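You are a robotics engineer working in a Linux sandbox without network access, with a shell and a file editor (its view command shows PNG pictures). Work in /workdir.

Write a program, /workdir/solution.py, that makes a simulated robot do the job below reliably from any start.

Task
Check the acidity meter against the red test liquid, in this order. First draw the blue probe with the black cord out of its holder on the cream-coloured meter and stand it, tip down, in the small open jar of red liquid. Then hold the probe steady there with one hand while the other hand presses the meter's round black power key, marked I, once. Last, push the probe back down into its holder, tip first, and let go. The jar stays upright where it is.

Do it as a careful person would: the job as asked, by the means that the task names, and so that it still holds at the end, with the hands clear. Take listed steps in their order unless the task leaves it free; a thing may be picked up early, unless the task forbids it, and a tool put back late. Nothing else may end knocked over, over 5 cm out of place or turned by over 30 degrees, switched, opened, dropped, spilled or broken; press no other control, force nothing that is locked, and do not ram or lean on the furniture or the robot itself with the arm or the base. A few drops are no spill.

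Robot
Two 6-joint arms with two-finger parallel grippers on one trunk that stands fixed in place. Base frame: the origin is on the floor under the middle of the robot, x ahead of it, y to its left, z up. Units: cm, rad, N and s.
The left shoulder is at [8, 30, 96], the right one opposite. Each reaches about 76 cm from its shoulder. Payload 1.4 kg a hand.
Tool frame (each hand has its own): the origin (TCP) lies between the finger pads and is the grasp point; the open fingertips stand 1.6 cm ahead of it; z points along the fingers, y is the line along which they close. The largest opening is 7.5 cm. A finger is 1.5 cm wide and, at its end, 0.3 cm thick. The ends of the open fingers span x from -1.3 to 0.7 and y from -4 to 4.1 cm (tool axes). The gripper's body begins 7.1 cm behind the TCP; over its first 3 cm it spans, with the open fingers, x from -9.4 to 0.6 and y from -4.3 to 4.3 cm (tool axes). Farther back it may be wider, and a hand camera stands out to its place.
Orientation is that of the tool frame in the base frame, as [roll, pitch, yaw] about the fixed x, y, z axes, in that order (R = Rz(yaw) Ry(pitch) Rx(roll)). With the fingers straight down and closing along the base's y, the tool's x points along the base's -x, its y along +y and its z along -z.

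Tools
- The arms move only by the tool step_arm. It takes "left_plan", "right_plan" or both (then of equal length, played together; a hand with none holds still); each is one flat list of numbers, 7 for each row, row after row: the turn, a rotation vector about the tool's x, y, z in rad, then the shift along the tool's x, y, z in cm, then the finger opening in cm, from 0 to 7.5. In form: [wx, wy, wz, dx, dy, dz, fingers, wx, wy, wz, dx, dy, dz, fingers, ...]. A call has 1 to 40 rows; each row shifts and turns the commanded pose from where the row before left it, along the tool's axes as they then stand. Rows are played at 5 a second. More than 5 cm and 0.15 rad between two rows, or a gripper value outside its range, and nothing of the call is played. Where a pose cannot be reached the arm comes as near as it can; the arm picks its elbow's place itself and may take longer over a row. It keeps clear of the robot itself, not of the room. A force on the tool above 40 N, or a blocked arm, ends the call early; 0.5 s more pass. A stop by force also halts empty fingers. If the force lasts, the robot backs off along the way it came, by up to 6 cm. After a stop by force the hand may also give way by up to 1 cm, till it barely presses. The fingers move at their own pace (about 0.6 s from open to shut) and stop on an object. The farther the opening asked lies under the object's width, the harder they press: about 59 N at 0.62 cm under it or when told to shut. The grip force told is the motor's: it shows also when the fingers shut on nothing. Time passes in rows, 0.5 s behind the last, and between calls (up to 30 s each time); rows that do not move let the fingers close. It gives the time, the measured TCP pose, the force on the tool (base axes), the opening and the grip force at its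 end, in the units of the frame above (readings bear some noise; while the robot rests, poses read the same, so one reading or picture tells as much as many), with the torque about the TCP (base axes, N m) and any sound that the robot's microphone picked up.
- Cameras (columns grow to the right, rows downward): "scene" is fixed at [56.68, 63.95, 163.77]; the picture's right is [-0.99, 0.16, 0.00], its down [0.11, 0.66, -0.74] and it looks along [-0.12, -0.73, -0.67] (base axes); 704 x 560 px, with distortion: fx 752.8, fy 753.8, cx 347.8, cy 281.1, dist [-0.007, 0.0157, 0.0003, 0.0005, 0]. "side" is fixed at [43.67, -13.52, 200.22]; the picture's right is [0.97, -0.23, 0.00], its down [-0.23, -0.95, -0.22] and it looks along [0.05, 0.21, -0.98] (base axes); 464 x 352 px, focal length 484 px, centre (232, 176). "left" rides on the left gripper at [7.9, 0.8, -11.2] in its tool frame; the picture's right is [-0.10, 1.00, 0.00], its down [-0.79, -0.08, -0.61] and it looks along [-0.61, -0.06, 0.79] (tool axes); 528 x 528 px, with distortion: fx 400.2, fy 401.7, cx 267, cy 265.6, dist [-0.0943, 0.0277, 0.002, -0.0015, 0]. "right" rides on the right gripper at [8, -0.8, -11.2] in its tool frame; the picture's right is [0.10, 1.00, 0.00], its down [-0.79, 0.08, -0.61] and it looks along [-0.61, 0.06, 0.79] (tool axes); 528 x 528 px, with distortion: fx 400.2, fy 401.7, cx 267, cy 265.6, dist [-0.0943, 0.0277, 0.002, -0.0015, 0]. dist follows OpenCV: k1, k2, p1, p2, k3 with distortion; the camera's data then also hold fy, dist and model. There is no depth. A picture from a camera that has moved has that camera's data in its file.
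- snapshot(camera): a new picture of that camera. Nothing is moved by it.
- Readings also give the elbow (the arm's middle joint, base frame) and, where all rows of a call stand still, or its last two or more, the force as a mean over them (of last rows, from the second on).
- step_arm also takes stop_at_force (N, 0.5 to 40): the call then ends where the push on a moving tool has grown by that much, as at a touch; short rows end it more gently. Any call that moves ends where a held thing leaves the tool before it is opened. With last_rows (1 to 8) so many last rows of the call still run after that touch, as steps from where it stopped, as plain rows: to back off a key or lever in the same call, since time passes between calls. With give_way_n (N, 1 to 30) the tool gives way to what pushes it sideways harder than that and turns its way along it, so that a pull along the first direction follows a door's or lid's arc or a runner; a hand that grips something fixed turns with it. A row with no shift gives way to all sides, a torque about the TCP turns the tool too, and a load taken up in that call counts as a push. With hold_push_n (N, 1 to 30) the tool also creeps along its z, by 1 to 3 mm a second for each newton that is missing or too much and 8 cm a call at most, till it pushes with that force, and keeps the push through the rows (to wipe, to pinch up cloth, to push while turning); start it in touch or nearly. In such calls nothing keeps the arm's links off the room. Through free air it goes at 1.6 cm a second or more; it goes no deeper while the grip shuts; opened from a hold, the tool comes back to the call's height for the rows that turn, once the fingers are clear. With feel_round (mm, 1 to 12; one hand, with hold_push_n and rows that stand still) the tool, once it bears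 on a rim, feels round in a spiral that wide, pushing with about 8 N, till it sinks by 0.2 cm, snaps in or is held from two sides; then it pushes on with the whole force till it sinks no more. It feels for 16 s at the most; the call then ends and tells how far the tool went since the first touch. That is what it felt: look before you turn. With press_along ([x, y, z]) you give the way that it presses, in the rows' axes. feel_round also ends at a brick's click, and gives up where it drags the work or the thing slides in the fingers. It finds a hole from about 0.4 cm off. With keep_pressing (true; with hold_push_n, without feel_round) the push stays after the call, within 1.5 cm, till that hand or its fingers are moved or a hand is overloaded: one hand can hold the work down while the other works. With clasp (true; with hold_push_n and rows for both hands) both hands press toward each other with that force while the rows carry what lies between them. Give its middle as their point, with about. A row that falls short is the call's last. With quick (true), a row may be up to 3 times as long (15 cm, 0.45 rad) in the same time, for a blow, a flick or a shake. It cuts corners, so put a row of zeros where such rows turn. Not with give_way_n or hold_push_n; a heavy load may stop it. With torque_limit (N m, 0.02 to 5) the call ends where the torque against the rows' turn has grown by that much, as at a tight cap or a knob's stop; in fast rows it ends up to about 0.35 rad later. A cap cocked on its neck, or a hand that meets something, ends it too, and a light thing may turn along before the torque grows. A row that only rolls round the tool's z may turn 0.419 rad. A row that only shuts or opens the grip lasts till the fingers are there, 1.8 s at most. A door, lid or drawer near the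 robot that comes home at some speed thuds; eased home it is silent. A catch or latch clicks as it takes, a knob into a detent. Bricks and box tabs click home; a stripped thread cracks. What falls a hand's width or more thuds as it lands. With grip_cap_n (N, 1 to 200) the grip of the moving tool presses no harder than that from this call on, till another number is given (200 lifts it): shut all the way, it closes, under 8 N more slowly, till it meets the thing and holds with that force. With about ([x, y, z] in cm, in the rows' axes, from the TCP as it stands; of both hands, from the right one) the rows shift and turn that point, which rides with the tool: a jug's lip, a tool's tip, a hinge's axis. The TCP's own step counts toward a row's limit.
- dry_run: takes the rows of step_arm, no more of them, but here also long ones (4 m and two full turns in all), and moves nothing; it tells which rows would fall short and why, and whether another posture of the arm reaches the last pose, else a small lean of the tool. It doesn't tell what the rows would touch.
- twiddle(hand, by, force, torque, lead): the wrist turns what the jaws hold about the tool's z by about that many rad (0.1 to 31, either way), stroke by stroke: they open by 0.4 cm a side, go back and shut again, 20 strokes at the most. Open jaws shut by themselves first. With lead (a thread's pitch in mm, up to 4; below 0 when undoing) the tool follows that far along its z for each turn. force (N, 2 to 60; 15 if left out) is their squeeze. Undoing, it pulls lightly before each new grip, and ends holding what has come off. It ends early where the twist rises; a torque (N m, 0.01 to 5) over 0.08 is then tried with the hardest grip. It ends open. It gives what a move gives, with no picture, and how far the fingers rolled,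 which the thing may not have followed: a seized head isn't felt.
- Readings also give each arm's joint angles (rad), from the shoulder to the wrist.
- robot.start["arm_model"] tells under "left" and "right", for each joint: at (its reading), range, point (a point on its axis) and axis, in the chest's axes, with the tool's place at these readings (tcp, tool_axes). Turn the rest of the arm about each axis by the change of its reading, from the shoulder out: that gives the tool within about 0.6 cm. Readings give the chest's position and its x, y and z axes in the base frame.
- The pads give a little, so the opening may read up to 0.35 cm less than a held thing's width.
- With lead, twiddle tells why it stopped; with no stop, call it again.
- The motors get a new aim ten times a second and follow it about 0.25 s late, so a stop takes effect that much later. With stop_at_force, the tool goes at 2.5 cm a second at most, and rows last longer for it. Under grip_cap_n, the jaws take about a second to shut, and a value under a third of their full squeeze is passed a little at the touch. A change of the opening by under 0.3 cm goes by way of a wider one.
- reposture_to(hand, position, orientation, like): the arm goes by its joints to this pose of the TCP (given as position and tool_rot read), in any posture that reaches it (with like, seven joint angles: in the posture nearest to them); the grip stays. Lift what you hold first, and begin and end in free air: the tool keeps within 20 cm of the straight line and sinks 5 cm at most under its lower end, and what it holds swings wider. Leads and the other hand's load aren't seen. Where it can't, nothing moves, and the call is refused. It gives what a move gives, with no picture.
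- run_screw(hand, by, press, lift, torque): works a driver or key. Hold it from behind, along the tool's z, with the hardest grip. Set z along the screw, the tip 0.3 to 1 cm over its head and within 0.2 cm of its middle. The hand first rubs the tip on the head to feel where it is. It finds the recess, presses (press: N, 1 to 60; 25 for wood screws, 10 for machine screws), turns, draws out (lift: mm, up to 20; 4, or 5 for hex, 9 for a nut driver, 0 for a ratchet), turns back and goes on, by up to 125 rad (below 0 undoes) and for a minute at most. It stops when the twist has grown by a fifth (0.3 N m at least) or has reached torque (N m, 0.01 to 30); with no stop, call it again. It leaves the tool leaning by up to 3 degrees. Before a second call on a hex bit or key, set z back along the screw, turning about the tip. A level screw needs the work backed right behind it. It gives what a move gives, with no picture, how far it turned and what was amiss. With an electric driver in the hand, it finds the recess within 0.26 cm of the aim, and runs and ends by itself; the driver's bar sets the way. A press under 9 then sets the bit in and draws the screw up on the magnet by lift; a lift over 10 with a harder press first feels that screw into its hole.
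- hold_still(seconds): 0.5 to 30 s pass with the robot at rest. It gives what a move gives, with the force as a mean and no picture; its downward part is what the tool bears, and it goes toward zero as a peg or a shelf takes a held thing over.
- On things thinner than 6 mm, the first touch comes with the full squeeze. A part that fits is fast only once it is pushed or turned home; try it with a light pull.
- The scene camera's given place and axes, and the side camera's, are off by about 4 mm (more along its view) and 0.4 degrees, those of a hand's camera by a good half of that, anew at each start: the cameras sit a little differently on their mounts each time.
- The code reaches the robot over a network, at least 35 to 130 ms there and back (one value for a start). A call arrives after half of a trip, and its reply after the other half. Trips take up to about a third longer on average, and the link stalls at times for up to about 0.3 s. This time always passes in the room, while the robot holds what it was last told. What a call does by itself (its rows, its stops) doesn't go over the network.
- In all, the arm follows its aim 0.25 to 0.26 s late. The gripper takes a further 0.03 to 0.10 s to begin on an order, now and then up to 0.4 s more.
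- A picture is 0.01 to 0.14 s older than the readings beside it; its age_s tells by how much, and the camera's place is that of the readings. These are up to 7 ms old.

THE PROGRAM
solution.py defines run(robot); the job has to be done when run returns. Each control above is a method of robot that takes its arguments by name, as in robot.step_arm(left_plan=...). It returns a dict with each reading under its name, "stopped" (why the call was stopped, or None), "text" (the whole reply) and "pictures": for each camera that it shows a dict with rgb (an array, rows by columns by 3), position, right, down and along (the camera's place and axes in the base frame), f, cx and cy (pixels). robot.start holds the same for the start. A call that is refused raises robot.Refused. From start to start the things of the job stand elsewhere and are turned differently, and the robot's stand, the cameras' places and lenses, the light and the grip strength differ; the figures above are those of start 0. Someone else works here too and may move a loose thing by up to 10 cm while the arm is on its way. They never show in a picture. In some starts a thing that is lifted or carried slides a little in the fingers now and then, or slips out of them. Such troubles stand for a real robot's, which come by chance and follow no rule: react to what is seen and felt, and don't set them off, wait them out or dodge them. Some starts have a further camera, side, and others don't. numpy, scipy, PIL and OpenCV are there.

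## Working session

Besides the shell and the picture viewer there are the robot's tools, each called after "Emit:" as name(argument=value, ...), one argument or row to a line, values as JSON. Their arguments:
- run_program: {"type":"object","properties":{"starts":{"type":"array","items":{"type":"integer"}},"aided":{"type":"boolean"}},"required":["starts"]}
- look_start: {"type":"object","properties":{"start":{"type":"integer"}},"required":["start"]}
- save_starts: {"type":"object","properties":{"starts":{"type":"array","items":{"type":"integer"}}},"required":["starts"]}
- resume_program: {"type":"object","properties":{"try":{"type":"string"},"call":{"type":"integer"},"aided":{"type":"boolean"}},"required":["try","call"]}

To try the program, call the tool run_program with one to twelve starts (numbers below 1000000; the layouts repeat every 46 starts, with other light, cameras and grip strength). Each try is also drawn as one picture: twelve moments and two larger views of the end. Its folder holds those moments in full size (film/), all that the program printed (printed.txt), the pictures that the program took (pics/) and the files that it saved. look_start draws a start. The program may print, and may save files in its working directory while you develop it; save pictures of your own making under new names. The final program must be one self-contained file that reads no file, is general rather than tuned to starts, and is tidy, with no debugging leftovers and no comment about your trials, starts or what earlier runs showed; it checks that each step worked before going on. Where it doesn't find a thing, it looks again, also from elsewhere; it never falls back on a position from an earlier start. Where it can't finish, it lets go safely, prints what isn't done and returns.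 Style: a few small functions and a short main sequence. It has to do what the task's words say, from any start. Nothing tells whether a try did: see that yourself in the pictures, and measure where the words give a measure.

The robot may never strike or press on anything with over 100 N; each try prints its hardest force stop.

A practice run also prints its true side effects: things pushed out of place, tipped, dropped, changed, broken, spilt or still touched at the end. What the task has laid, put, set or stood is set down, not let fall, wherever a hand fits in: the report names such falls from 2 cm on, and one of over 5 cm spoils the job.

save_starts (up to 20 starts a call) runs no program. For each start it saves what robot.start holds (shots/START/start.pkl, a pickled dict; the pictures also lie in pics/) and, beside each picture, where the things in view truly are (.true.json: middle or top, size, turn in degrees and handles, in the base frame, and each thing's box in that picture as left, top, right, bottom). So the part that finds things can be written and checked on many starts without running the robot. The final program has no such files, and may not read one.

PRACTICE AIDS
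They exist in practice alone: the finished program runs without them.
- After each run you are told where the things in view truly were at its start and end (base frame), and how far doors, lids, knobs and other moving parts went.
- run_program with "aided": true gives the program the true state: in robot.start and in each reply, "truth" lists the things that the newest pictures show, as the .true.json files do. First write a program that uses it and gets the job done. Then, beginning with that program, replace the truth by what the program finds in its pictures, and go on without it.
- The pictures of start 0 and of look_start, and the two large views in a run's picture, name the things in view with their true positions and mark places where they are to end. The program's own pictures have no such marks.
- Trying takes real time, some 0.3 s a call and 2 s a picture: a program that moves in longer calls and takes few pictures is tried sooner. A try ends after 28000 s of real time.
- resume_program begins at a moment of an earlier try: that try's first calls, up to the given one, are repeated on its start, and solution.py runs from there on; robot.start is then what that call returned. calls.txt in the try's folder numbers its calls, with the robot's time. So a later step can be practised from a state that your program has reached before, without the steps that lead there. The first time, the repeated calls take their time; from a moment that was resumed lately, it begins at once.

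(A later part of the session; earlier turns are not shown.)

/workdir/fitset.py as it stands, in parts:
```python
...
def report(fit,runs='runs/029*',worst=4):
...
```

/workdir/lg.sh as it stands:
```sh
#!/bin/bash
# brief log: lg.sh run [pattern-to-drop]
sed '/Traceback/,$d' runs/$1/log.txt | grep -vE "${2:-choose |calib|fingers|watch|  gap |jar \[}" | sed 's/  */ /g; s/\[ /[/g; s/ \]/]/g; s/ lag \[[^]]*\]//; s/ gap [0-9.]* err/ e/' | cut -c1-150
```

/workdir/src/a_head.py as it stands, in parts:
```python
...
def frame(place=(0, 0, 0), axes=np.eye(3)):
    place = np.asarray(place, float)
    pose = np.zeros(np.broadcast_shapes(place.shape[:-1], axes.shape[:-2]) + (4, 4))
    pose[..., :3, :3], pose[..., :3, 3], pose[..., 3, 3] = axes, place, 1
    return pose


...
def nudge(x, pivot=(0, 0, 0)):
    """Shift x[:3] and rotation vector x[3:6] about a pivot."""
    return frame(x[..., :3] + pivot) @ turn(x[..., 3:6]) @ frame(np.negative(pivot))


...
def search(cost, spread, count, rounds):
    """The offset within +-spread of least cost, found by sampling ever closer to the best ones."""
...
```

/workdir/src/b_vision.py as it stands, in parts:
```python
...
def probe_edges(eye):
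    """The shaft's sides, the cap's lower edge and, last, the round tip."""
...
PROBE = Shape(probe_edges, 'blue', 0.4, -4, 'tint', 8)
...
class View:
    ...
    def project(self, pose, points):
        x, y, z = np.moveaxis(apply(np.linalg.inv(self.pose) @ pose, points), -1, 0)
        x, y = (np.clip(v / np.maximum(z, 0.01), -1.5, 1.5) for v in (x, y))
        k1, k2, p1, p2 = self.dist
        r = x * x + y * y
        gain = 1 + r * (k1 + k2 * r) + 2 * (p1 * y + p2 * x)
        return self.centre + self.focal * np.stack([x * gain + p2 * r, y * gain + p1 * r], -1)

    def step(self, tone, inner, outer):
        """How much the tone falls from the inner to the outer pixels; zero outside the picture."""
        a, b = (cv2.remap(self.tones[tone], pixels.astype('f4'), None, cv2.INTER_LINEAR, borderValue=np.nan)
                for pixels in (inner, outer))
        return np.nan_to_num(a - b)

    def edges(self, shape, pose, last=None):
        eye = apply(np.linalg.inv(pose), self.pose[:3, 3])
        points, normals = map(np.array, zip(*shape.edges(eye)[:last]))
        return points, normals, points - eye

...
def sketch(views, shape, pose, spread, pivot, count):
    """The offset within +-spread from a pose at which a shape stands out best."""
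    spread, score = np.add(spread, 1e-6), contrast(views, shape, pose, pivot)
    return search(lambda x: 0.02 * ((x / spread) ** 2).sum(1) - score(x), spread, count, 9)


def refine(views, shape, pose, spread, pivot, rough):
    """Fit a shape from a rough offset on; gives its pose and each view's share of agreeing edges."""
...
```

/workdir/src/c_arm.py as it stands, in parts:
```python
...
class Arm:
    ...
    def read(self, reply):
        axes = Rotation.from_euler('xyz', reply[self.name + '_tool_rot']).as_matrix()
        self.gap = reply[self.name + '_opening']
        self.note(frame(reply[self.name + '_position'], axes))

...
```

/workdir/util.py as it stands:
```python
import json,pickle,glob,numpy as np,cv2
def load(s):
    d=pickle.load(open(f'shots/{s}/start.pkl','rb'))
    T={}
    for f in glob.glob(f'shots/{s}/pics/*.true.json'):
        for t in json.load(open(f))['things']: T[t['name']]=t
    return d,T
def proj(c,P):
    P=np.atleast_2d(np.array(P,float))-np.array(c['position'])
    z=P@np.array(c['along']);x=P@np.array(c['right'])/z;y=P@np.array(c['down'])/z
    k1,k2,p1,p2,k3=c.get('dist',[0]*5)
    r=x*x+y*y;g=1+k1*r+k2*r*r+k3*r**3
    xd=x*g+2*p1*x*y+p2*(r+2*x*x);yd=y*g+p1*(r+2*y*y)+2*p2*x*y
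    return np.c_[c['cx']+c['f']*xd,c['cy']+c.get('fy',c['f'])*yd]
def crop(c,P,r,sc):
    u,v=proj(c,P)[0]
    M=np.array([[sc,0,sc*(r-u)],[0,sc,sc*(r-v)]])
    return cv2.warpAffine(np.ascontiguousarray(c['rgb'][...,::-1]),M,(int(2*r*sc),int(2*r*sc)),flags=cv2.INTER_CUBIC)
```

```bash
cd /workdir && cat > t33.py <<'E'
import re,glob,sys
for f in sorted(glob.glob('runs/0[23]*/log.txt')):
    if int(f[5:8])<26: continue
    out=[];cur=None
    for l in open(f):
        m=re.search(r'  gap ([lr]) ([\d.]+)$',l)
        if m and float(m[2])<1.9: cur=[m[1],m[2],[]]; out.append(cur)
        m=re.search(r'held \[\s*(\S+)\s+(\S+)\s+(\S+)\s*\] pitch (\S+)',l)
        if m and cur: cur[2].append((float(m[1]),float(m[3]),m[4]))
    print(f[5:-8],' | '.join(f"{h}{g} "+(f"x{z[0][0]:.1f} p{z[0][2]} z"+'>'.join(f'{b:.1f}' for i,(a,b,c) in enumerate(z) if i==0 or abs(b-z[i-1][1])>0.45) if z else '-') for h,g,z in out))
E
python t33.py
```

```text
026_start10 l1.46 - | l1.44 -
026_start12 l1.43 - | l1.43 -
026_start14 l1.44 - | l1.43 -
026_start17 l1.44 - | l1.44 -
026_start28 l1.45 - | l1.45 -
026_start3 r1.4 - | l1.46 - | r1.43 - | r1.43 -
026_start4 r1.42 - | l1.46 - | r1.43 - | r1.43 -
026_start9 r1.44 - | l1.44 - | r1.44 - | r1.44 -
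027_start103 r1.43 x-0.4 p7 z12.6
027_start105 l1.45 x-0.5 p13 z12.7 | l1.45 -
027_start107 l1.44 x-0.3 p-3 z12.7 | l1.41 -
027_start108 l1.45 x-0.6 p-5 z12.5>11.9 | l1.43 -
027_start110 l1.44 x-0.4 p-3 z12.4 | l1.43 -
027_start111 l1.44 x-0.3 p7 z13.0 | l1.43 -
027_start112 l1.43 x-0.6 p5 z12.2 | l1.43 -
027_start113 l1.45 x-0.5 p3 z12.9 | l1.45 -
027_start114 l1.44 x-0.1 p0 z12.4>9.3>12.6 | l1.44 -
027_start115 l1.44 x-1.0 p-3 z11.4>11.9 | l1.42 -
027_start116 l1.45 x-0.4 p12 z12.8 | l1.45 -
027_start99 r1.44 x-0.9 p-2 z12.4 | l1.44 x-0.2 p9 z12.5 | r1.44 x-0.7 p-3 z11.9 | r1.44 -
029_start103 r1.43 x-0.4 p5 z12.7 | l1.43 x-0.1 p7 z12.4 | r1.46 x-0.4 p6 z12.8 | r1.46 x-0.2 p5 z12.6 | r1.43 x-0.5 p4 z12.6 | r1.43 -
029_start114 l1.44 x-0.1 p1 z12.3 | l1.44 -
029_start143 
029_start145 r1.43 x-1.2 p-4 z12.4 | r1.4 x-1.5 p-8 z12.1 | r1.4 -
029_start163 l1.45 x-1.0 p-5 z12.5 | l1.42 -
029_start164 l1.4 x-0.6 p0 z12.4 | l1.4 -
029_start165 
029_start167 l1.42 x-1.0 p-6 z12.3 | l1.4 -
029_start168 l1.45 x-0.9 p-4 z12.9 | l1.45 -
029_start170 l1.43 x-0.5 p14 z12.6 | l1.43 -
030_start103 r1.43 x-0.5 p7 z12.7 | l1.46 x-0.1 p7 z12.7 | r1.43 x-0.6 p7 z12.2>13.7>14.4
030_start114 l1.44 x-0.1 p-1 z12.8
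030_start143 r1.26 x-1.3 p-10 z12.4 | r0.0 -
030_start145 r1.42 x-1.2 p-9 z12.1 | l1.42 x-0.0 p8 z12.4 | r1.43 x-0.9 p-8 z12.1>13.3>12.2>14.1
030_start165 r1.41 x-1.1 p-11 z12.1>11.4 | l1.44 x-0.3 p6 z12.6 | r1.41 x-1.0 p-11 z11.9>12.9
030_start187 r0.0 - | r1.33 x-1.0 p-9 z12.0 | l1.45 x-0.1 p7 z12.4 | r1.43 x-0.5 p-10 z11.9
030_start211 r1.4 x-1.1 p-10 z12.2>11.5 | l1.44 x0.2 p9 z9.9 | l1.44 - | r0.0 - | r1.4 x-1.6 p-13 z12.2 | r1.4 x-1.6 p-15 z11.7 | r1.4 x-1.5 p-14 z11.7
030_start217 l1.43 x-0.4 p11 z12.8
030_start218 l1.41 x-0.9 p6 z12.6>12.9
030_start219 r1.45 x-0.6 p8 z12.6>12.1 | l1.41 - | l1.41 - | r1.45 x-0.4 p10 z12.4>13.7 | l1.45 x-0.3 p5 z12.6 | r1.45 x-0.4 p10 z12.1>11.5>12.1
031_start143 r1.42 x-0.9 p-12 z12.2 | l1.45 x-0.1 p8 z12.8 | r1.43 x-0.8 p-14 z12.2
031_start187 r1.43 x-0.9 p-12 z12.7 | l1.45 x-0.2 p6 z12.5 | l1.45 x-0.5 p-14 z12.2 | l1.45 x-0.0 p-15 z12.3>12.9>12.2 | l1.43 x-0.3 p-15 z12.4 | l1.43 x-0.7 p-14 z12.5
031_start211 r1.4 x-0.8 p-12 z12.4>11.9 | l1.4 x-0.1 p6 z13.2 | r1.4 x-0.9 p-15 z12.3 | r1.4 x-1.0 p-15 z12.2 | r0.0 - | r1.44 x-0.6 p-15 z12.6>11.5 | r1.44 x-0.3 p-15 z12.3 | r0.0 - | r1.44 x0.1 p-14 z12.0 | r1.4 x-0.2 p-13 z12.2
031_start219 r1.45 x-0.2 p9 z12.9 | l1.45 x-0.1 p7 z12.8 | r1.45 x-0.2 p8 z12.5
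031_start220 l1.43 x-0.4 p-1 z13.0>12.4>13.0
031_start221 l1.44 x-0.1 p9 z13.2
031_start233 r1.43 x-0.7 p-12 z12.4 | l1.44 x-0.7 p3 z12.5 | r1.41 x-0.8 p-13 z12.0>11.7 | r1.41 -
031_start235 r1.41 x-1.3 p-14 z12.3 | l1.44 x-0.2 p8 z12.7 | r1.41 x-1.1 p-14 z12.6
032_start187 r1.43 x-0.6 p-12 z12.9 | l1.4 x0.3 p7 z12.8 | r1.45 x-0.4 p-14 z12.7
032_start211 r1.4 x-0.9 p-11 z12.5>12.2 | l1.44 x-0.1 p6 z12.5 | r1.4 x-1.1 p-14 z12.4>11.6>12.3>11.5 | r1.4 -
032_start233 r1.43 x-0.9 p-14 z14.7 | l1.37 - | l1.37 - | l1.27 x0.5 p4 z12.5 | r1.41 x-0.8 p-15 z12.7
032_start38 l1.44 x-0.0 p15 z12.7
032_start39 l1.45 x-0.1 p13 z13.5
032_start40 r1.44 x-0.3 p7 z13.0 | l1.41 x0.1 p7 z12.9 | r1.38 x-0.1 p7 z12.1
032_start42 r1.44 x-0.3 p5 z12.8 | l1.44 x0.1 p8 z12.3 | r1.42 x0.1 p5 z12.5
032_start43 l1.44 x-0.1 p-7 z13.5
032_start44 l1.42 x-0.2 p13 z13.9 | l1.35 - | l1.35 - | l1.25 x0.8 p12 z12.3
032_start45 l1.45 x-0.7 p-8 z12.5 | l1.43 -
```

```bash
cd /workdir && cat pv.py; python pv.py 032_start44 62 70
```

```text
# pv.py RUN N ... : the pictures of the probe fit at call N (flipped upright for hands)
import sys,glob,pickle,cv2,numpy as np
run='runs/'+sys.argv[1]; fs=[f for f in sorted(glob.glob(run+'/pics/*.png')) if '/000_' not in f]
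F=pickle.load(open(run+'/fits.pkl','rb')); rows=[]
for n in map(int,sys.argv[2:]):
    f=[f for f in F if f['n']==n][-1]; ims=[]
    for v in f['views'][:3]:
        p=fs[v['tag']]; im=cv2.imread(p)
        if 'left' in p or 'right' in p: im=im[::-1,::-1]
        ims.append(cv2.resize(im,(int(528*im.shape[1]/im.shape[0]),528)))
    r=np.hstack(ims); rows.append(np.pad(r,((0,0),(0,1760-r.shape[1]),(0,0))))
cv2.imwrite('o.png',np.vstack(rows))
```

View /workdir/o.png

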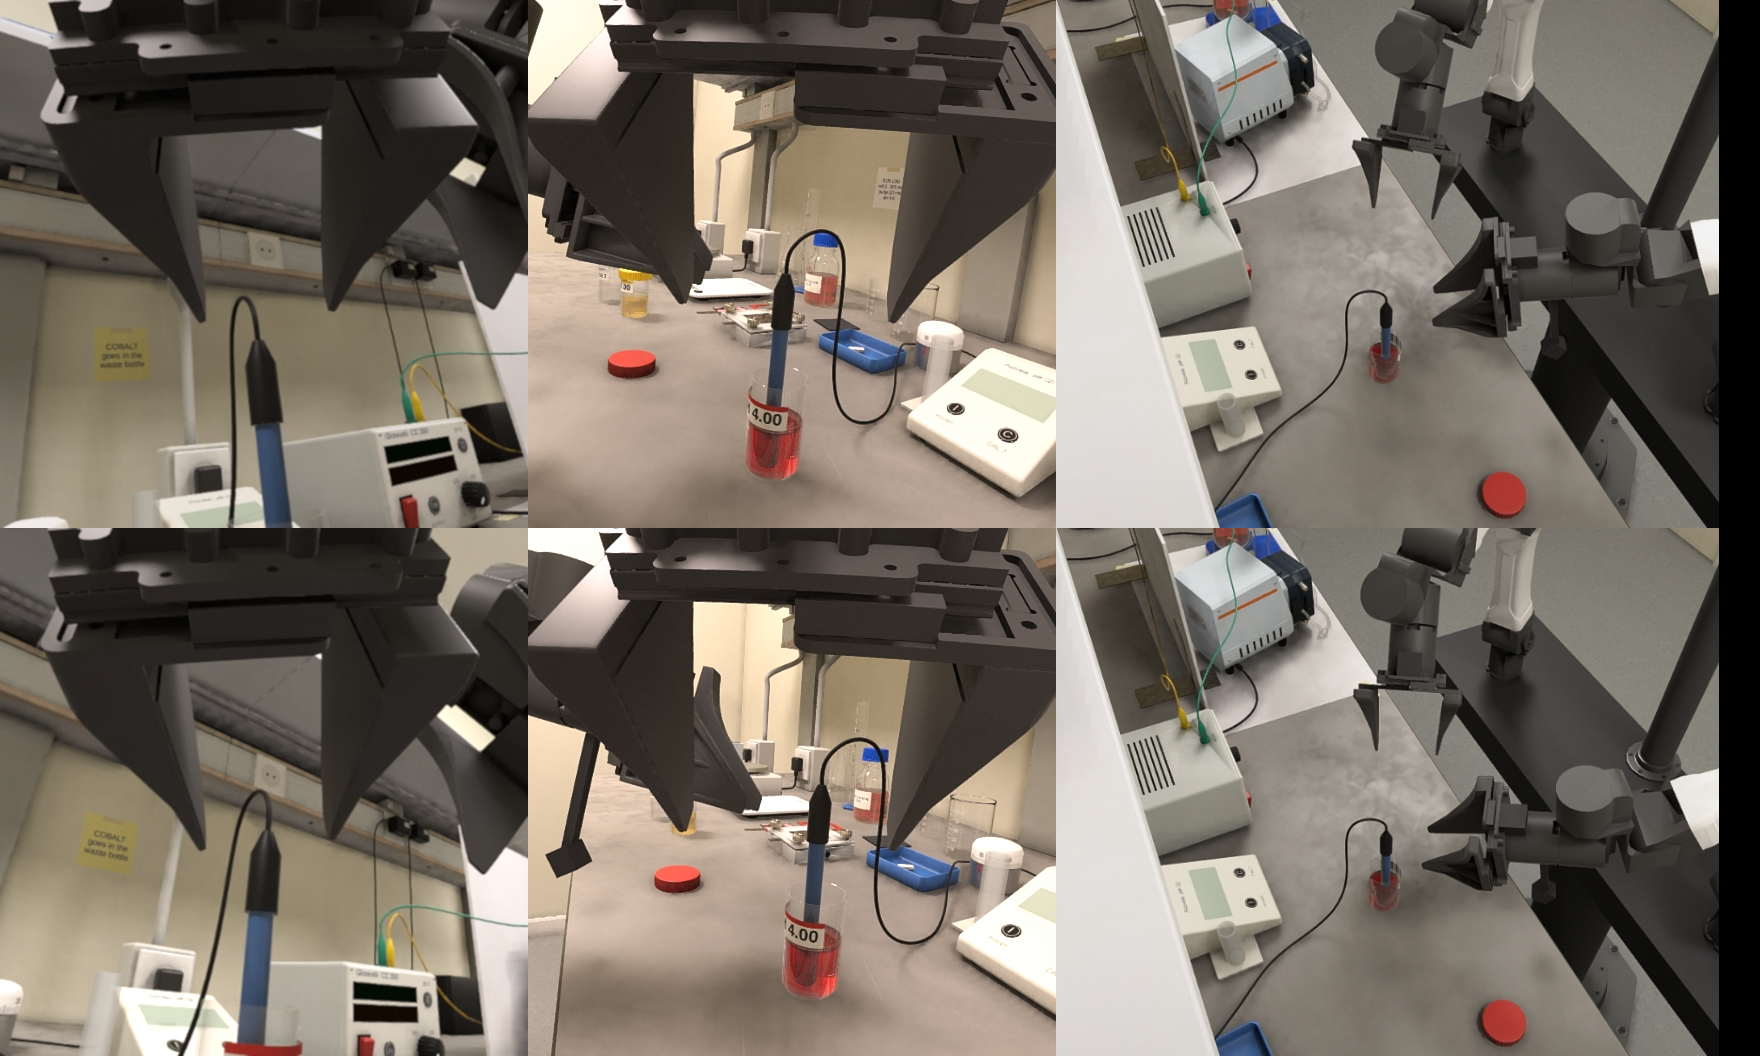

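```bash
cd /workdir && cat t31.py; echo ------; cat t27.py
```

```text
import sys
exec(''.join(open(f'src/{p}.py').read() for p in['a_head','b_vision']))
from util import load
from multiprocessing import Pool
np.set_printoptions(precision=2,suppress=True,linewidth=200)
def one(a):
    s,names=a; d,T=load(s); O=np.array(T['meter probe']['centre'][:2]); J=np.array(T['red buffer jar']['centre'][:2])
    vs=[View(d['pictures'][n],.7) for n in names]
    try: m=find_meter(vs)
    except Trouble: return s,np.nan,np.nan,np.nan
    m2,sh=locate(vs,METER,m,[.5,.5,0,0,0,.025],-7*Y,750)
    for v in vs: register(v,m,1.2,.016)
    try: j=find_jar(vs,m@frame(-22*X),32); e=np.linalg.norm(j[:2,3]-m[:2,3]-J+O)
    except Trouble: e=np.nan
    return s,np.linalg.norm(m[:2,3]-O),np.degrees(np.arctan2(m[1,0],m[0,0])),e
with Pool(2) as p:
    for names in (('scene',),('scene','side')):
        A=np.array(p.map(one,[(s,names) for s in range(60)])); print(names,np.nanpercentile(abs(A[:,1:]),[50,90,100],axis=0).T.tolist().__repr__()[:0],np.nanpercentile(abs(A[:,1:]),[50,90,100],axis=0).T.ravel(),'meter none',A[np.isnan(A[:,1]),0],'jar none',A[np.isnan(A[:,3]),0],'bad',A[A[:,3]>1.2][:,[0,3]].tolist())
------
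import sys
exec(open('fitset.py').read().split("if __name__")[0]); MODE=sys.argv[1]
def f1(vs,f):
    rough=sketch(vs,PROBE,f['guess'],f['spread'],f['pivot']*Z,6000); sp=f['spread']
    return refine(vs,PROBE,f['guess']@frame(rough[2]*Z),[*sp[:2],.3,*sp[3:]],f['pivot']*Z,rough*(1,1,0,1,1,1))
def fit(f):
    p,sh=f1(f['vs'],f)
    if sh.max()>=.25 and sh.min()<.2 and MODE=='re': p,_=f1(list(compress(f['vs'],sh>=.2)),f)
    return p,sh
if __name__=='__main__':
  R=report(fit,sys.argv[3] if len(sys.argv)>3 else 'runs/029* runs/030*',worst=int(sys.argv[2]))
  print([(r[1],r[2],r[5]) for r in R if r[0]=='absent' and r[5].max()>.2])
```

```bash
cd /workdir && cat fitset.py; export OMP_NUM_THREADS=1 OPENBLAS_NUM_THREADS=1; time python t27.py none 6 'runs/031* runs/032*'
```

```text
import sys,glob,json,pickle
exec(''.join(open(f'src/{p}.py').read() for p in['a_head','b_vision']))
np.set_printoptions(precision=2,suppress=True,linewidth=200)
def pic(f):
    d=json.load(open(f[:-4]+'.json')); d['rgb']=cv2.imread(f)[...,::-1].copy(); return d
def cases(run):
    fs=[f for f in sorted(glob.glob(run+'/pics/*.png')) if '/000_' not in f]
    for f in pickle.load(open(run+'/fits.pkl','rb')):
        if f['truth'] is None: continue
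        vs=[]
        for d in f['views']:
            v=View(pic(fs[d['tag']]),0); v.pose=d['pose']; v.doubt=d['doubt']; v.file=fs[d['tag']]; vs.append(v)
        m0=f.setdefault('first',None)
        f['true']=np.array(f['truth']['centre'])-f['O']+f['m0']; f['vs']=vs; f['run']=run
        c=f['true']-f['m0']; near=np.linalg.norm(apply(f['guess'],7.5*Z)-f['true'])<4.5
        held=f['pivot']>10
        f['kind']='absent' if not near else ('held ' if held else 'stand ')+('free' if c[2]>15 else 'holder' if np.hypot(*c[:2])<3 else 'jar')
        yield f
def report(fit,runs='runs/029*',worst=4):
    from multiprocessing import Pool
    global _one
    def _one(run):
        out=[]
        for f in cases(run):
            p,sh=fit(f); out.append((f['kind'],run[5:8]+'_'+run.split('start')[1],f['n'],apply(p,7.5*Z)-f['true'],np.degrees(np.arccos(min(1,p[2,2])))-f['truth'].get('tilt',0),sh))
        return out
    with Pool(2) as p: R=sum(p.map(_one,sorted(sum((glob.glob(r) for r in runs.split()),[]))),[])
    for k in sorted({r[0] for r in R}):
        rs=[r for r in R if r[0]==k]
        if k=='absent': print(k,len(rs),'max share',np.sort([r[5].max() for r in rs])[-4:],'sum',np.sort([r[5].sum() for r in rs])[-4:]); continue
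        e=np.array([r[3] for r in rs]); xy=np.hypot(e[:,0],e[:,1]); t=abs(np.array([r[4] for r in rs]))
        print(k.ljust(12),len(rs),'xy',np.percentile(xy,[50,90,100]),'z',np.percentile(abs(e[:,2]),[50,90,100]),'tilt',np.percentile(t,[50,90,100]).round(1),'min max-share %.2f'%min(r[5].max() for r in rs))
        for r in sorted(rs,key=lambda r:-np.linalg.norm(r[3]))[:worst]:
            if np.linalg.norm(r[3])>0.55: print('      ',r[1],r[2],r[3],round(r[4]),r[5])
    return R
if __name__=='__main__':
    report(lambda f:locate(f['vs'],PROBE,f['guess'],f['spread'],f['pivot']*Z,6000))
absent 168 max share [0.19 0.23 0.31 0.33] sum [0.19 0.23 0.31 0.33]
held free    180 xy [0.13 0.34 0.66] z [0.06 0.29 1.15] tilt [0.5 1.3 2.4] min max-share 0.62
       031_211 359 [-0.63  0.18  1.15] -2 [0.52 0.62 0.  ]
       032_40 138 [0.01 0.38 0.76] 0 [0.5  0.73 0.  ]
       032_211 155 [ 0.58 -0.24  0.26] 1 [0.44 0.92 0.15]
       031_187 252 [ 0.34  0.18 -0.54] 0 [0.44 0.46 0.88]
       032_211 161 [ 0.27 -0.2   0.48] -1 [0.48 0.77 0.  ]
       031_219 36 [ 0.4  -0.37 -0.08] 1 [0.46 0.98 0.  ]
held holder  37 xy [0.11 0.24 0.38] z [0.04 0.15 0.64] tilt [0.5 1.  1.3] min max-share 0.27
       032_211 182 [ 0.13 -0.08  0.64] 0 [0.48 0.85 0.  ]
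held jar     47 xy [0.29 0.56 0.92] z [0.09 0.37 0.74] tilt [0.6 1.8 2.7] min max-share 0.44
       032_42 58 [ 0.88 -0.28 -0.12] 2 [0.44 0.71 0.17]
       032_40 133 [-0.    0.39  0.74] 0 [0.42 0.54 0.1 ]
       031_219 83 [ 0.59  0.48 -0.03] 2 [0.4  0.44 0.04]
       031_143 83 [ 0.12  0.69 -0.05] -1 [0.5  0.71 0.52]
       032_187 152 [ 0.36 -0.5  -0.02] 0 [0.5  0.58 0.08]
       031_143 58 [0.02 0.6  0.08] 0 [0.5  0.56 0.56]
stand holder 73 xy [0.1  0.24 0.6 ] z [0.03 0.11 0.15] tilt [0.7 1.2 1.8] min max-share 0.35
       031_219 21 [ 0.44 -0.41 -0.09] 2 [0.38 0.06]
stand jar    95 xy [0.3  0.63 0.92] z [0.13 0.27 0.42] tilt [ 0.7  4.6 17.4] min max-share 0.38
       031_211 601 [-0.74 -0.55  0.24] 4 [0.88]
       031_235 133 [-0.46  0.76  0.19] 2 [0.44 0.62 0.1 ]
       031_235 63 [0.16 0.78 0.3 ] -9 [0.77 0.1 ]
       031_143 126 [0.05 0.78 0.28] 0 [0.5  0.65 0.46]
       031_211 144 [ 0.1   0.76 -0.13] 2 [0.44 0.62 0.5 ]
       032_233 163 [-0.09  0.68  0.19] 0 [0.44 0.6  0.5 ]
[('032_42', 72, array([0.31, 0.  , 0.  ])), ('032_42', 124, array([0.33, 0.  , 0.  ])), ('032_42', 133, array([0.  , 0.23, 0.  ]))]
real	0m49.025s
user	1m23.259s
sys	0m3.617s
```

```bash
cd /workdir && export OMP_NUM_THREADS=1 OPENBLAS_NUM_THREADS=1; cat > t34.py <<'E'
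import sys
exec(open('fitset.py').read().split("if __name__")[0]); MODE=sys.argv[1]
_c=cases
def cases(run): return (f for f in _c(run) if f['kind'] in sys.argv[2].split(','))
if 'sq' in MODE:
    def contrast(views, shape, pose, pivot=(0, 0, 0)):
        models = [view.edges(shape, pose, shape.last)[:2] for view in views]
        def score(x):
            poses = pose @ nudge(x, pivot)
            s=np.array([np.tanh(view.step(shape.tone, view.project(poses, p - shape.breadth * n), view.project(poses, p + shape.breadth * n)) / 15).mean(1) for view, (p, n) in zip(views, models)])
            return np.tanh(2.5*s).mean(0)
        return score
DRY=PROBE._replace(edges=lambda eye: probe_edges(eye)[14:])
def fit(f):
    vs=f['vs']; sp=f['spread']
    rough=sketch(vs,DRY if 'dry' in MODE and 'jar' in f['kind'] else PROBE,f['guess'],sp,f['pivot']*Z,6000)
    return refine(vs,PROBE,f['guess']@frame(rough[2]*Z),[*sp[:2],.3,*sp[3:]],f['pivot']*Z,rough*(1,1,0,1,1,1))
R=report(fit,'runs/029* runs/03*',worst=0)
print([(r[1],r[2],round(r[4]),r[5].round(2).tolist()) for r in R if abs(r[4])>4])
E
for m in none sq dry; do echo $m; python t34.py $m 'stand jar'; done
```

```text
none
stand jar    168 xy [0.28 0.6  1.27] z [0.13 0.35 0.5 ] tilt [ 0.7  4.3 20.8] min max-share 0.42
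[('029_103', 204, 21, [0.92]), ('029_103', 205, 15, [1.0]), ('030_211', 182, 19, [0.9]), ('030_211', 196, 4, [0.0, 0.56, 0.52]), ('030_211', 200, 19, [0.9]), ('030_211', 245, 10, [0.96]), ('030_211', 251, 13, [0.67]), ('030_219', 102, 5, [0.6]), ('031_187', 303, -6, [0.88]), ('031_211', 75, -5, [0.65, 0.0]), ('031_211', 295, 15, [0.92]), ('031_211', 393, 12, [0.9]), ('031_211', 601, 4, [0.88]), ('031_235', 63, -9, [0.77, 0.1]), ('031_235', 127, 5, [0.62, 0.1]), ('032_187', 72, -5, [0.69, 0.0]), ('032_40', 61, -4, [0.62, 0.1]), ('032_40', 121, 8, [0.56, 0.06]), ('032_44', 65, 11, [0.54, 0.79]), ('032_44', 70, 14, [0.12, 0.52, 0.77])]
sq
stand jar    168 xy [0.27 0.56 0.89] z [0.11 0.3  0.49] tilt [ 0.7  2.9 17.2] min max-share 0.40
[('030_211', 120, -6, [0.71]), ('030_211', 245, 11, [0.71]), ('030_211', 251, 14, [0.67]), ('031_187', 303, -6, [0.85]), ('031_211', 75, -4, [0.65, 0.0]), ('031_211', 601, -5, [0.5]), ('031_219', 67, 17, [0.4, 0.06]), ('031_219', 128, 5, [0.54, 0.0]), ('031_235', 63, -4, [0.71, 0.06]), ('031_235', 127, 8, [0.6, 0.06]), ('032_187', 72, -4, [0.65, 0.0])]
dry
stand jar    168 xy [0.27 0.56 0.89] z [0.12 0.33 0.55] tilt [ 0.7  2.8 14.9] min max-share 0.40
[('030_211', 120, -6, [0.71]), ('030_211', 196, 6, [0.02, 0.6, 0.5]), ('030_211', 245, 13, [0.69]), ('030_211', 251, 14, [0.67]), ('030_219', 102, 4, [0.58]), ('031_211', 75, -5, [0.65, 0.0]), ('031_211', 601, -6, [0.54]), ('031_219', 67, 6, [0.4, 0.0]), ('031_235', 127, 15, [0.6, 0.1]), ('032_187', 72, -4, [0.65, 0.0]), ('032_40', 61, -5, [0.67, 0.17])]
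```

```bash
cd /workdir && export OMP_NUM_THREADS=1 OPENBLAS_NUM_THREADS=1; for m in none sq; do echo $m; python t34.py $m 'stand holder,held free,held jar,held holder'; done;  python t34.py sqdry 'stand jar,held jar'
```

```text
none
held free    330 xy [0.13 0.34 0.64] z [0.06 0.27 1.13] tilt [0.5 1.1 2.4] min max-share 0.67
held holder  73 xy [0.12 0.26 0.42] z [0.06 0.21 0.64] tilt [0.5 1.  1.7] min max-share 0.27
held jar     82 xy [0.28 0.53 0.93] z [0.12 0.4  0.73] tilt [0.6 1.8 3.3] min max-share 0.40
stand holder 128 xy [0.1  0.23 0.62] z [0.04 0.11 0.19] tilt [0.6 1.2 2.6] min max-share 0.33
[]
sq
held free    330 xy [0.12 0.34 0.68] z [0.06 0.28 1.03] tilt [0.5 1.1 2.5] min max-share 0.62
held holder  73 xy [0.1  0.26 0.45] z [0.05 0.2  0.95] tilt [0.5 1.  1.7] min max-share 0.27
held jar     82 xy [0.28 0.45 0.88] z [0.13 0.45 0.77] tilt [0.6 1.5 3.3] min max-share 0.35
stand holder 128 xy [0.1  0.24 0.62] z [0.04 0.11 0.17] tilt [0.6 1.2 2.4] min max-share 0.35
[]
held jar     82 xy [0.28 0.45 0.89] z [0.11 0.41 0.71] tilt [0.6 1.5 2.7] min max-share 0.40
stand jar    168 xy [0.27 0.55 0.93] z [0.11 0.26 0.48] tilt [ 0.7  2.7 13.1] min max-share 0.42
[('030_165', 76, -6, [0.69, 0.23, 0.29]), ('030_211', 120, -6, [0.69]), ('030_211', 196, 5, [0.02, 0.46, 0.58]), ('030_211', 245, 5, [0.75]), ('030_211', 251, 5, [0.79]), ('031_187', 303, -5, [0.73]), ('031_211', 75, -4, [0.65, 0.0]), ('031_211', 601, -5, [0.5]), ('031_219', 128, 12, [0.52, 0.0]), ('031_235', 63, -4, [0.71, 0.06]), ('031_235', 127, 13, [0.5, 0.1]), ('032_42', 128, 10, [0.65, 0.44])]
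```

```bash
cd /workdir && ./lg.sh 032_start45 "watch|jar \[|calib|meter\?|fingers" | awk '$1>=111'; 
```

```text
111 214 probe [-22.81 11.79 17.43] tip [-23.72 12.34 10.] tilt 8.1 [0.5 0.85 0.42] TRUE [-22.7 11.6 17.3] tilt 6
111 214 held [-0.53 0.16 12.24] pitch -9 gap 1.43
111 214 stand_in_holder left
111 214 carry left
112 221 follow r [-49.76 -32.45 25.04] [-17. 59. -0.] el 1.43 e [-0.34 0.16 0.18]
112 221 choose l [0.37 -0.18 -0.12] cost 19.7 gap 0.4 spare 0.9
114 232 follow l [-0.58 0.26 11.69] [-7. -20. -4.] el 0.75 e [-0.1 -0.01 -0.1]
114 232 choose r [0.23 -0.07 8.3 0.02 0.16] cost 1.7 gap 5.5 spare 2.6
115 238 follow r [-18.05 -13.08 17.22] [30. 51. 1.] el 0.9 e [-0.15 -0.21 0.22]
115 238 enter_holder left
115 238 line_up left
118 238 probe [-1.71 0.97 18.81] tip [-0.46 0.24 11.45] tilt 11.2 [0.44 0.94 0.65] TRUE [-1.8 0.9 18.8] tilt 12
118 238 held [-0.57 0.21 12.53] pitch -9 gap 1.43
118 238 choose l [0.36 0.17 -0.17] cost 17.5 gap 0.4 spare 1.0
119 240 steer l [1] [-0.5 0.2 10.74] [-7. -19. -4.] el 0.74 gap 1.43
120 242 steer l [1] [-0.48 0.14 10.09] [-7. -19. -3.] el 0.74 gap 1.43
121 244 steer l [1] [-0.43 0.16 9.67] [-7. -19. -3.] el 0.74 gap 1.43
122 245 steer l [3, 4] [-0.37 0.2 9.68] [-7. -19. -3.] el 0.75 gap 1.43
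123 246 steer l [3, 4] [-0.24 0.18 10.02] [-7. -20. -4.] el 0.75 gap 1.43
126 246 probe [-1.4 0.88 17.43] tip [-0.14 0.15 10.08] tilt 11.2 [0.46 0.94 0.73] TRUE [-1.5 0.8 17.4] tilt 12
126 246 held [-0.58 0.21 12.52] pitch -9 gap 1.43
126 246 choose l [0.37 0.18 -0.22] cost 18.5 gap 0.4 spare 0.9
127 249 steer l [1] [-0.21 0.09 9.69] [-6. -20. -4.] el 0.74 gap 1.43
128 250 steer l [1] [-0.08 0.25 9.03] [-6. -19. -4.] el 0.74 gap 1.43
129 252 steer l [1] [-0.17 0.05 8.38] [-7. -19. -3.] el 0.75 gap 1.43
130 254 steer l [1] [-0.14 0.04 7.68] [-7. -19. -3.] el 0.75 gap 1.43
131 255 steer l [1] [-0.22 0.02 7.] [-7. -18. -3.] el 0.75 gap 1.43
132 257 steer l [1] [-0.13 0.03 6.54] [-7. -18. -3.] el 0.75 gap 1.43
135 257 probe [-1.04 0.62 14.03] tip [-0.02 0. 6.62] tilt 9.1 [0.46 0.79 0.52] TRUE [-1.2 0.5 14.] tilt 10
135 257 held [-0.6 0.21 12.5] pitch -9 gap 1.43
135 257 choose l [-0. 0.18 -0.1] cost 18.4 gap 0.5 spare 0.8
136 262 follow l [0.33 -0.21 3.49] [-7. -15. -2.] el 0.62 e [-0.2 0.13 1.63]
137 264 steer l [1] [0.47 -0.23 3.45] [-7. -15. -2.] el 0.62 gap 1.43
138 265 steer l [1] [0.49 -0.28 3.36] [-7. -15. -2.] el 0.62 gap 1.43
139 267 steer l [1] [0.52 -0.32 3.28] [-7. -16. -2.] el 0.62 gap 1.43
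142 267 probe [-0.46 0.27 10.93] tip [0.15 -0.1 3.47] tilt 5.4 [0.4 0.56 0.35] TRUE [-0.6 0.2 10.9] tilt 6
142 267 held [-0.38 0.2 12.27] pitch -11 gap 1.43
143 269 steer l [1] [0.51 -0.33 3.4] [-7. -16. -2.] el 0.62 gap 1.43
144 271 steer l [1] [0.56 -0.38 3.29] [-7. -16. -2.] el 0.62 gap 1.43
145 272 steer l [1] [0.65 -0.37 3.2] [-7. -16. -2.] el 0.62 gap 1.43
148 272 probe [-0.43 0.27 10.7] tip [0.21 -0.1 3.23] tilt 5.7 [0.4 0.5 0.33] TRUE [-0.5 0.2 10.7] tilt 6
148 272 held [-0.3 0.18 12.21] pitch -11 gap 1.43
149 275 steer l [1] [0.75 -0.46 3.2] [-7. -17. -3.] el 0.62 gap 1.43
150 276 steer l [1] [0.8 -0.49 3.08] [-7. -17. -3.] el 0.63 gap 1.43
151 278 steer l [1] [0.88 -0.48 2.93] [-7. -17. -3.] el 0.63 gap 1.43
154 278 probe [-0.39 0.28 10.45] tip [0.21 -0.06 2.98] tilt 5.3 [0.35 0.52 0.27] TRUE [-0.5 0.2 10.5] tilt 6
154 278 held [-0.36 0.13 12.1] pitch -12 gap 1.43
154 278 TROUBLE stand_in_holder the probe does not go home 
154 278 clear_hands
155 280 gap l 1.43
155 280 let_go left
156 282 gap l 4.53
156 282 choose l [-1.2] cost 7.9 gap 1.3 spare 2.4
157 288 follow l [-5.12 1.29 17.8] [-7. -14. -2.] el 1.02 e [-0.02 0.07 -0.67]
160 288 probe [0.03 -0.13 8.52] tip [-0.05 -0.12 1.02] tilt 0.6 [0.02 0.42 0.42] TRUE [-0.1 0. 8.5] tilt 0
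162 301 follow l [-50.13 46.97 24.1] [17. 61. 0.] el 1.45 e [-0.36 -0.02 -0.24]
163 306 follow r [-49.69 -32.55 24.82] [-18. 60. -1.] el 1.44 e [-0.25 0.07 -0.02]
164 306 METER [-0.23 0.09 -0.] 1.7
164 306 probe [-0.23 0.08 8.65] tip [-0.32 -0.02 1.15] tilt 1.0 [0.44] TRUE [-0.1 0. 8.5] tilt 0
164 306 put_back
164 306 clear_hands
165 306 probe [-0.18 0.05 8.54] tip [-0.28 0.02 1.04] tilt 0.7 [0.46] TRUE [-0.1 0. 8.5] tilt 0
```

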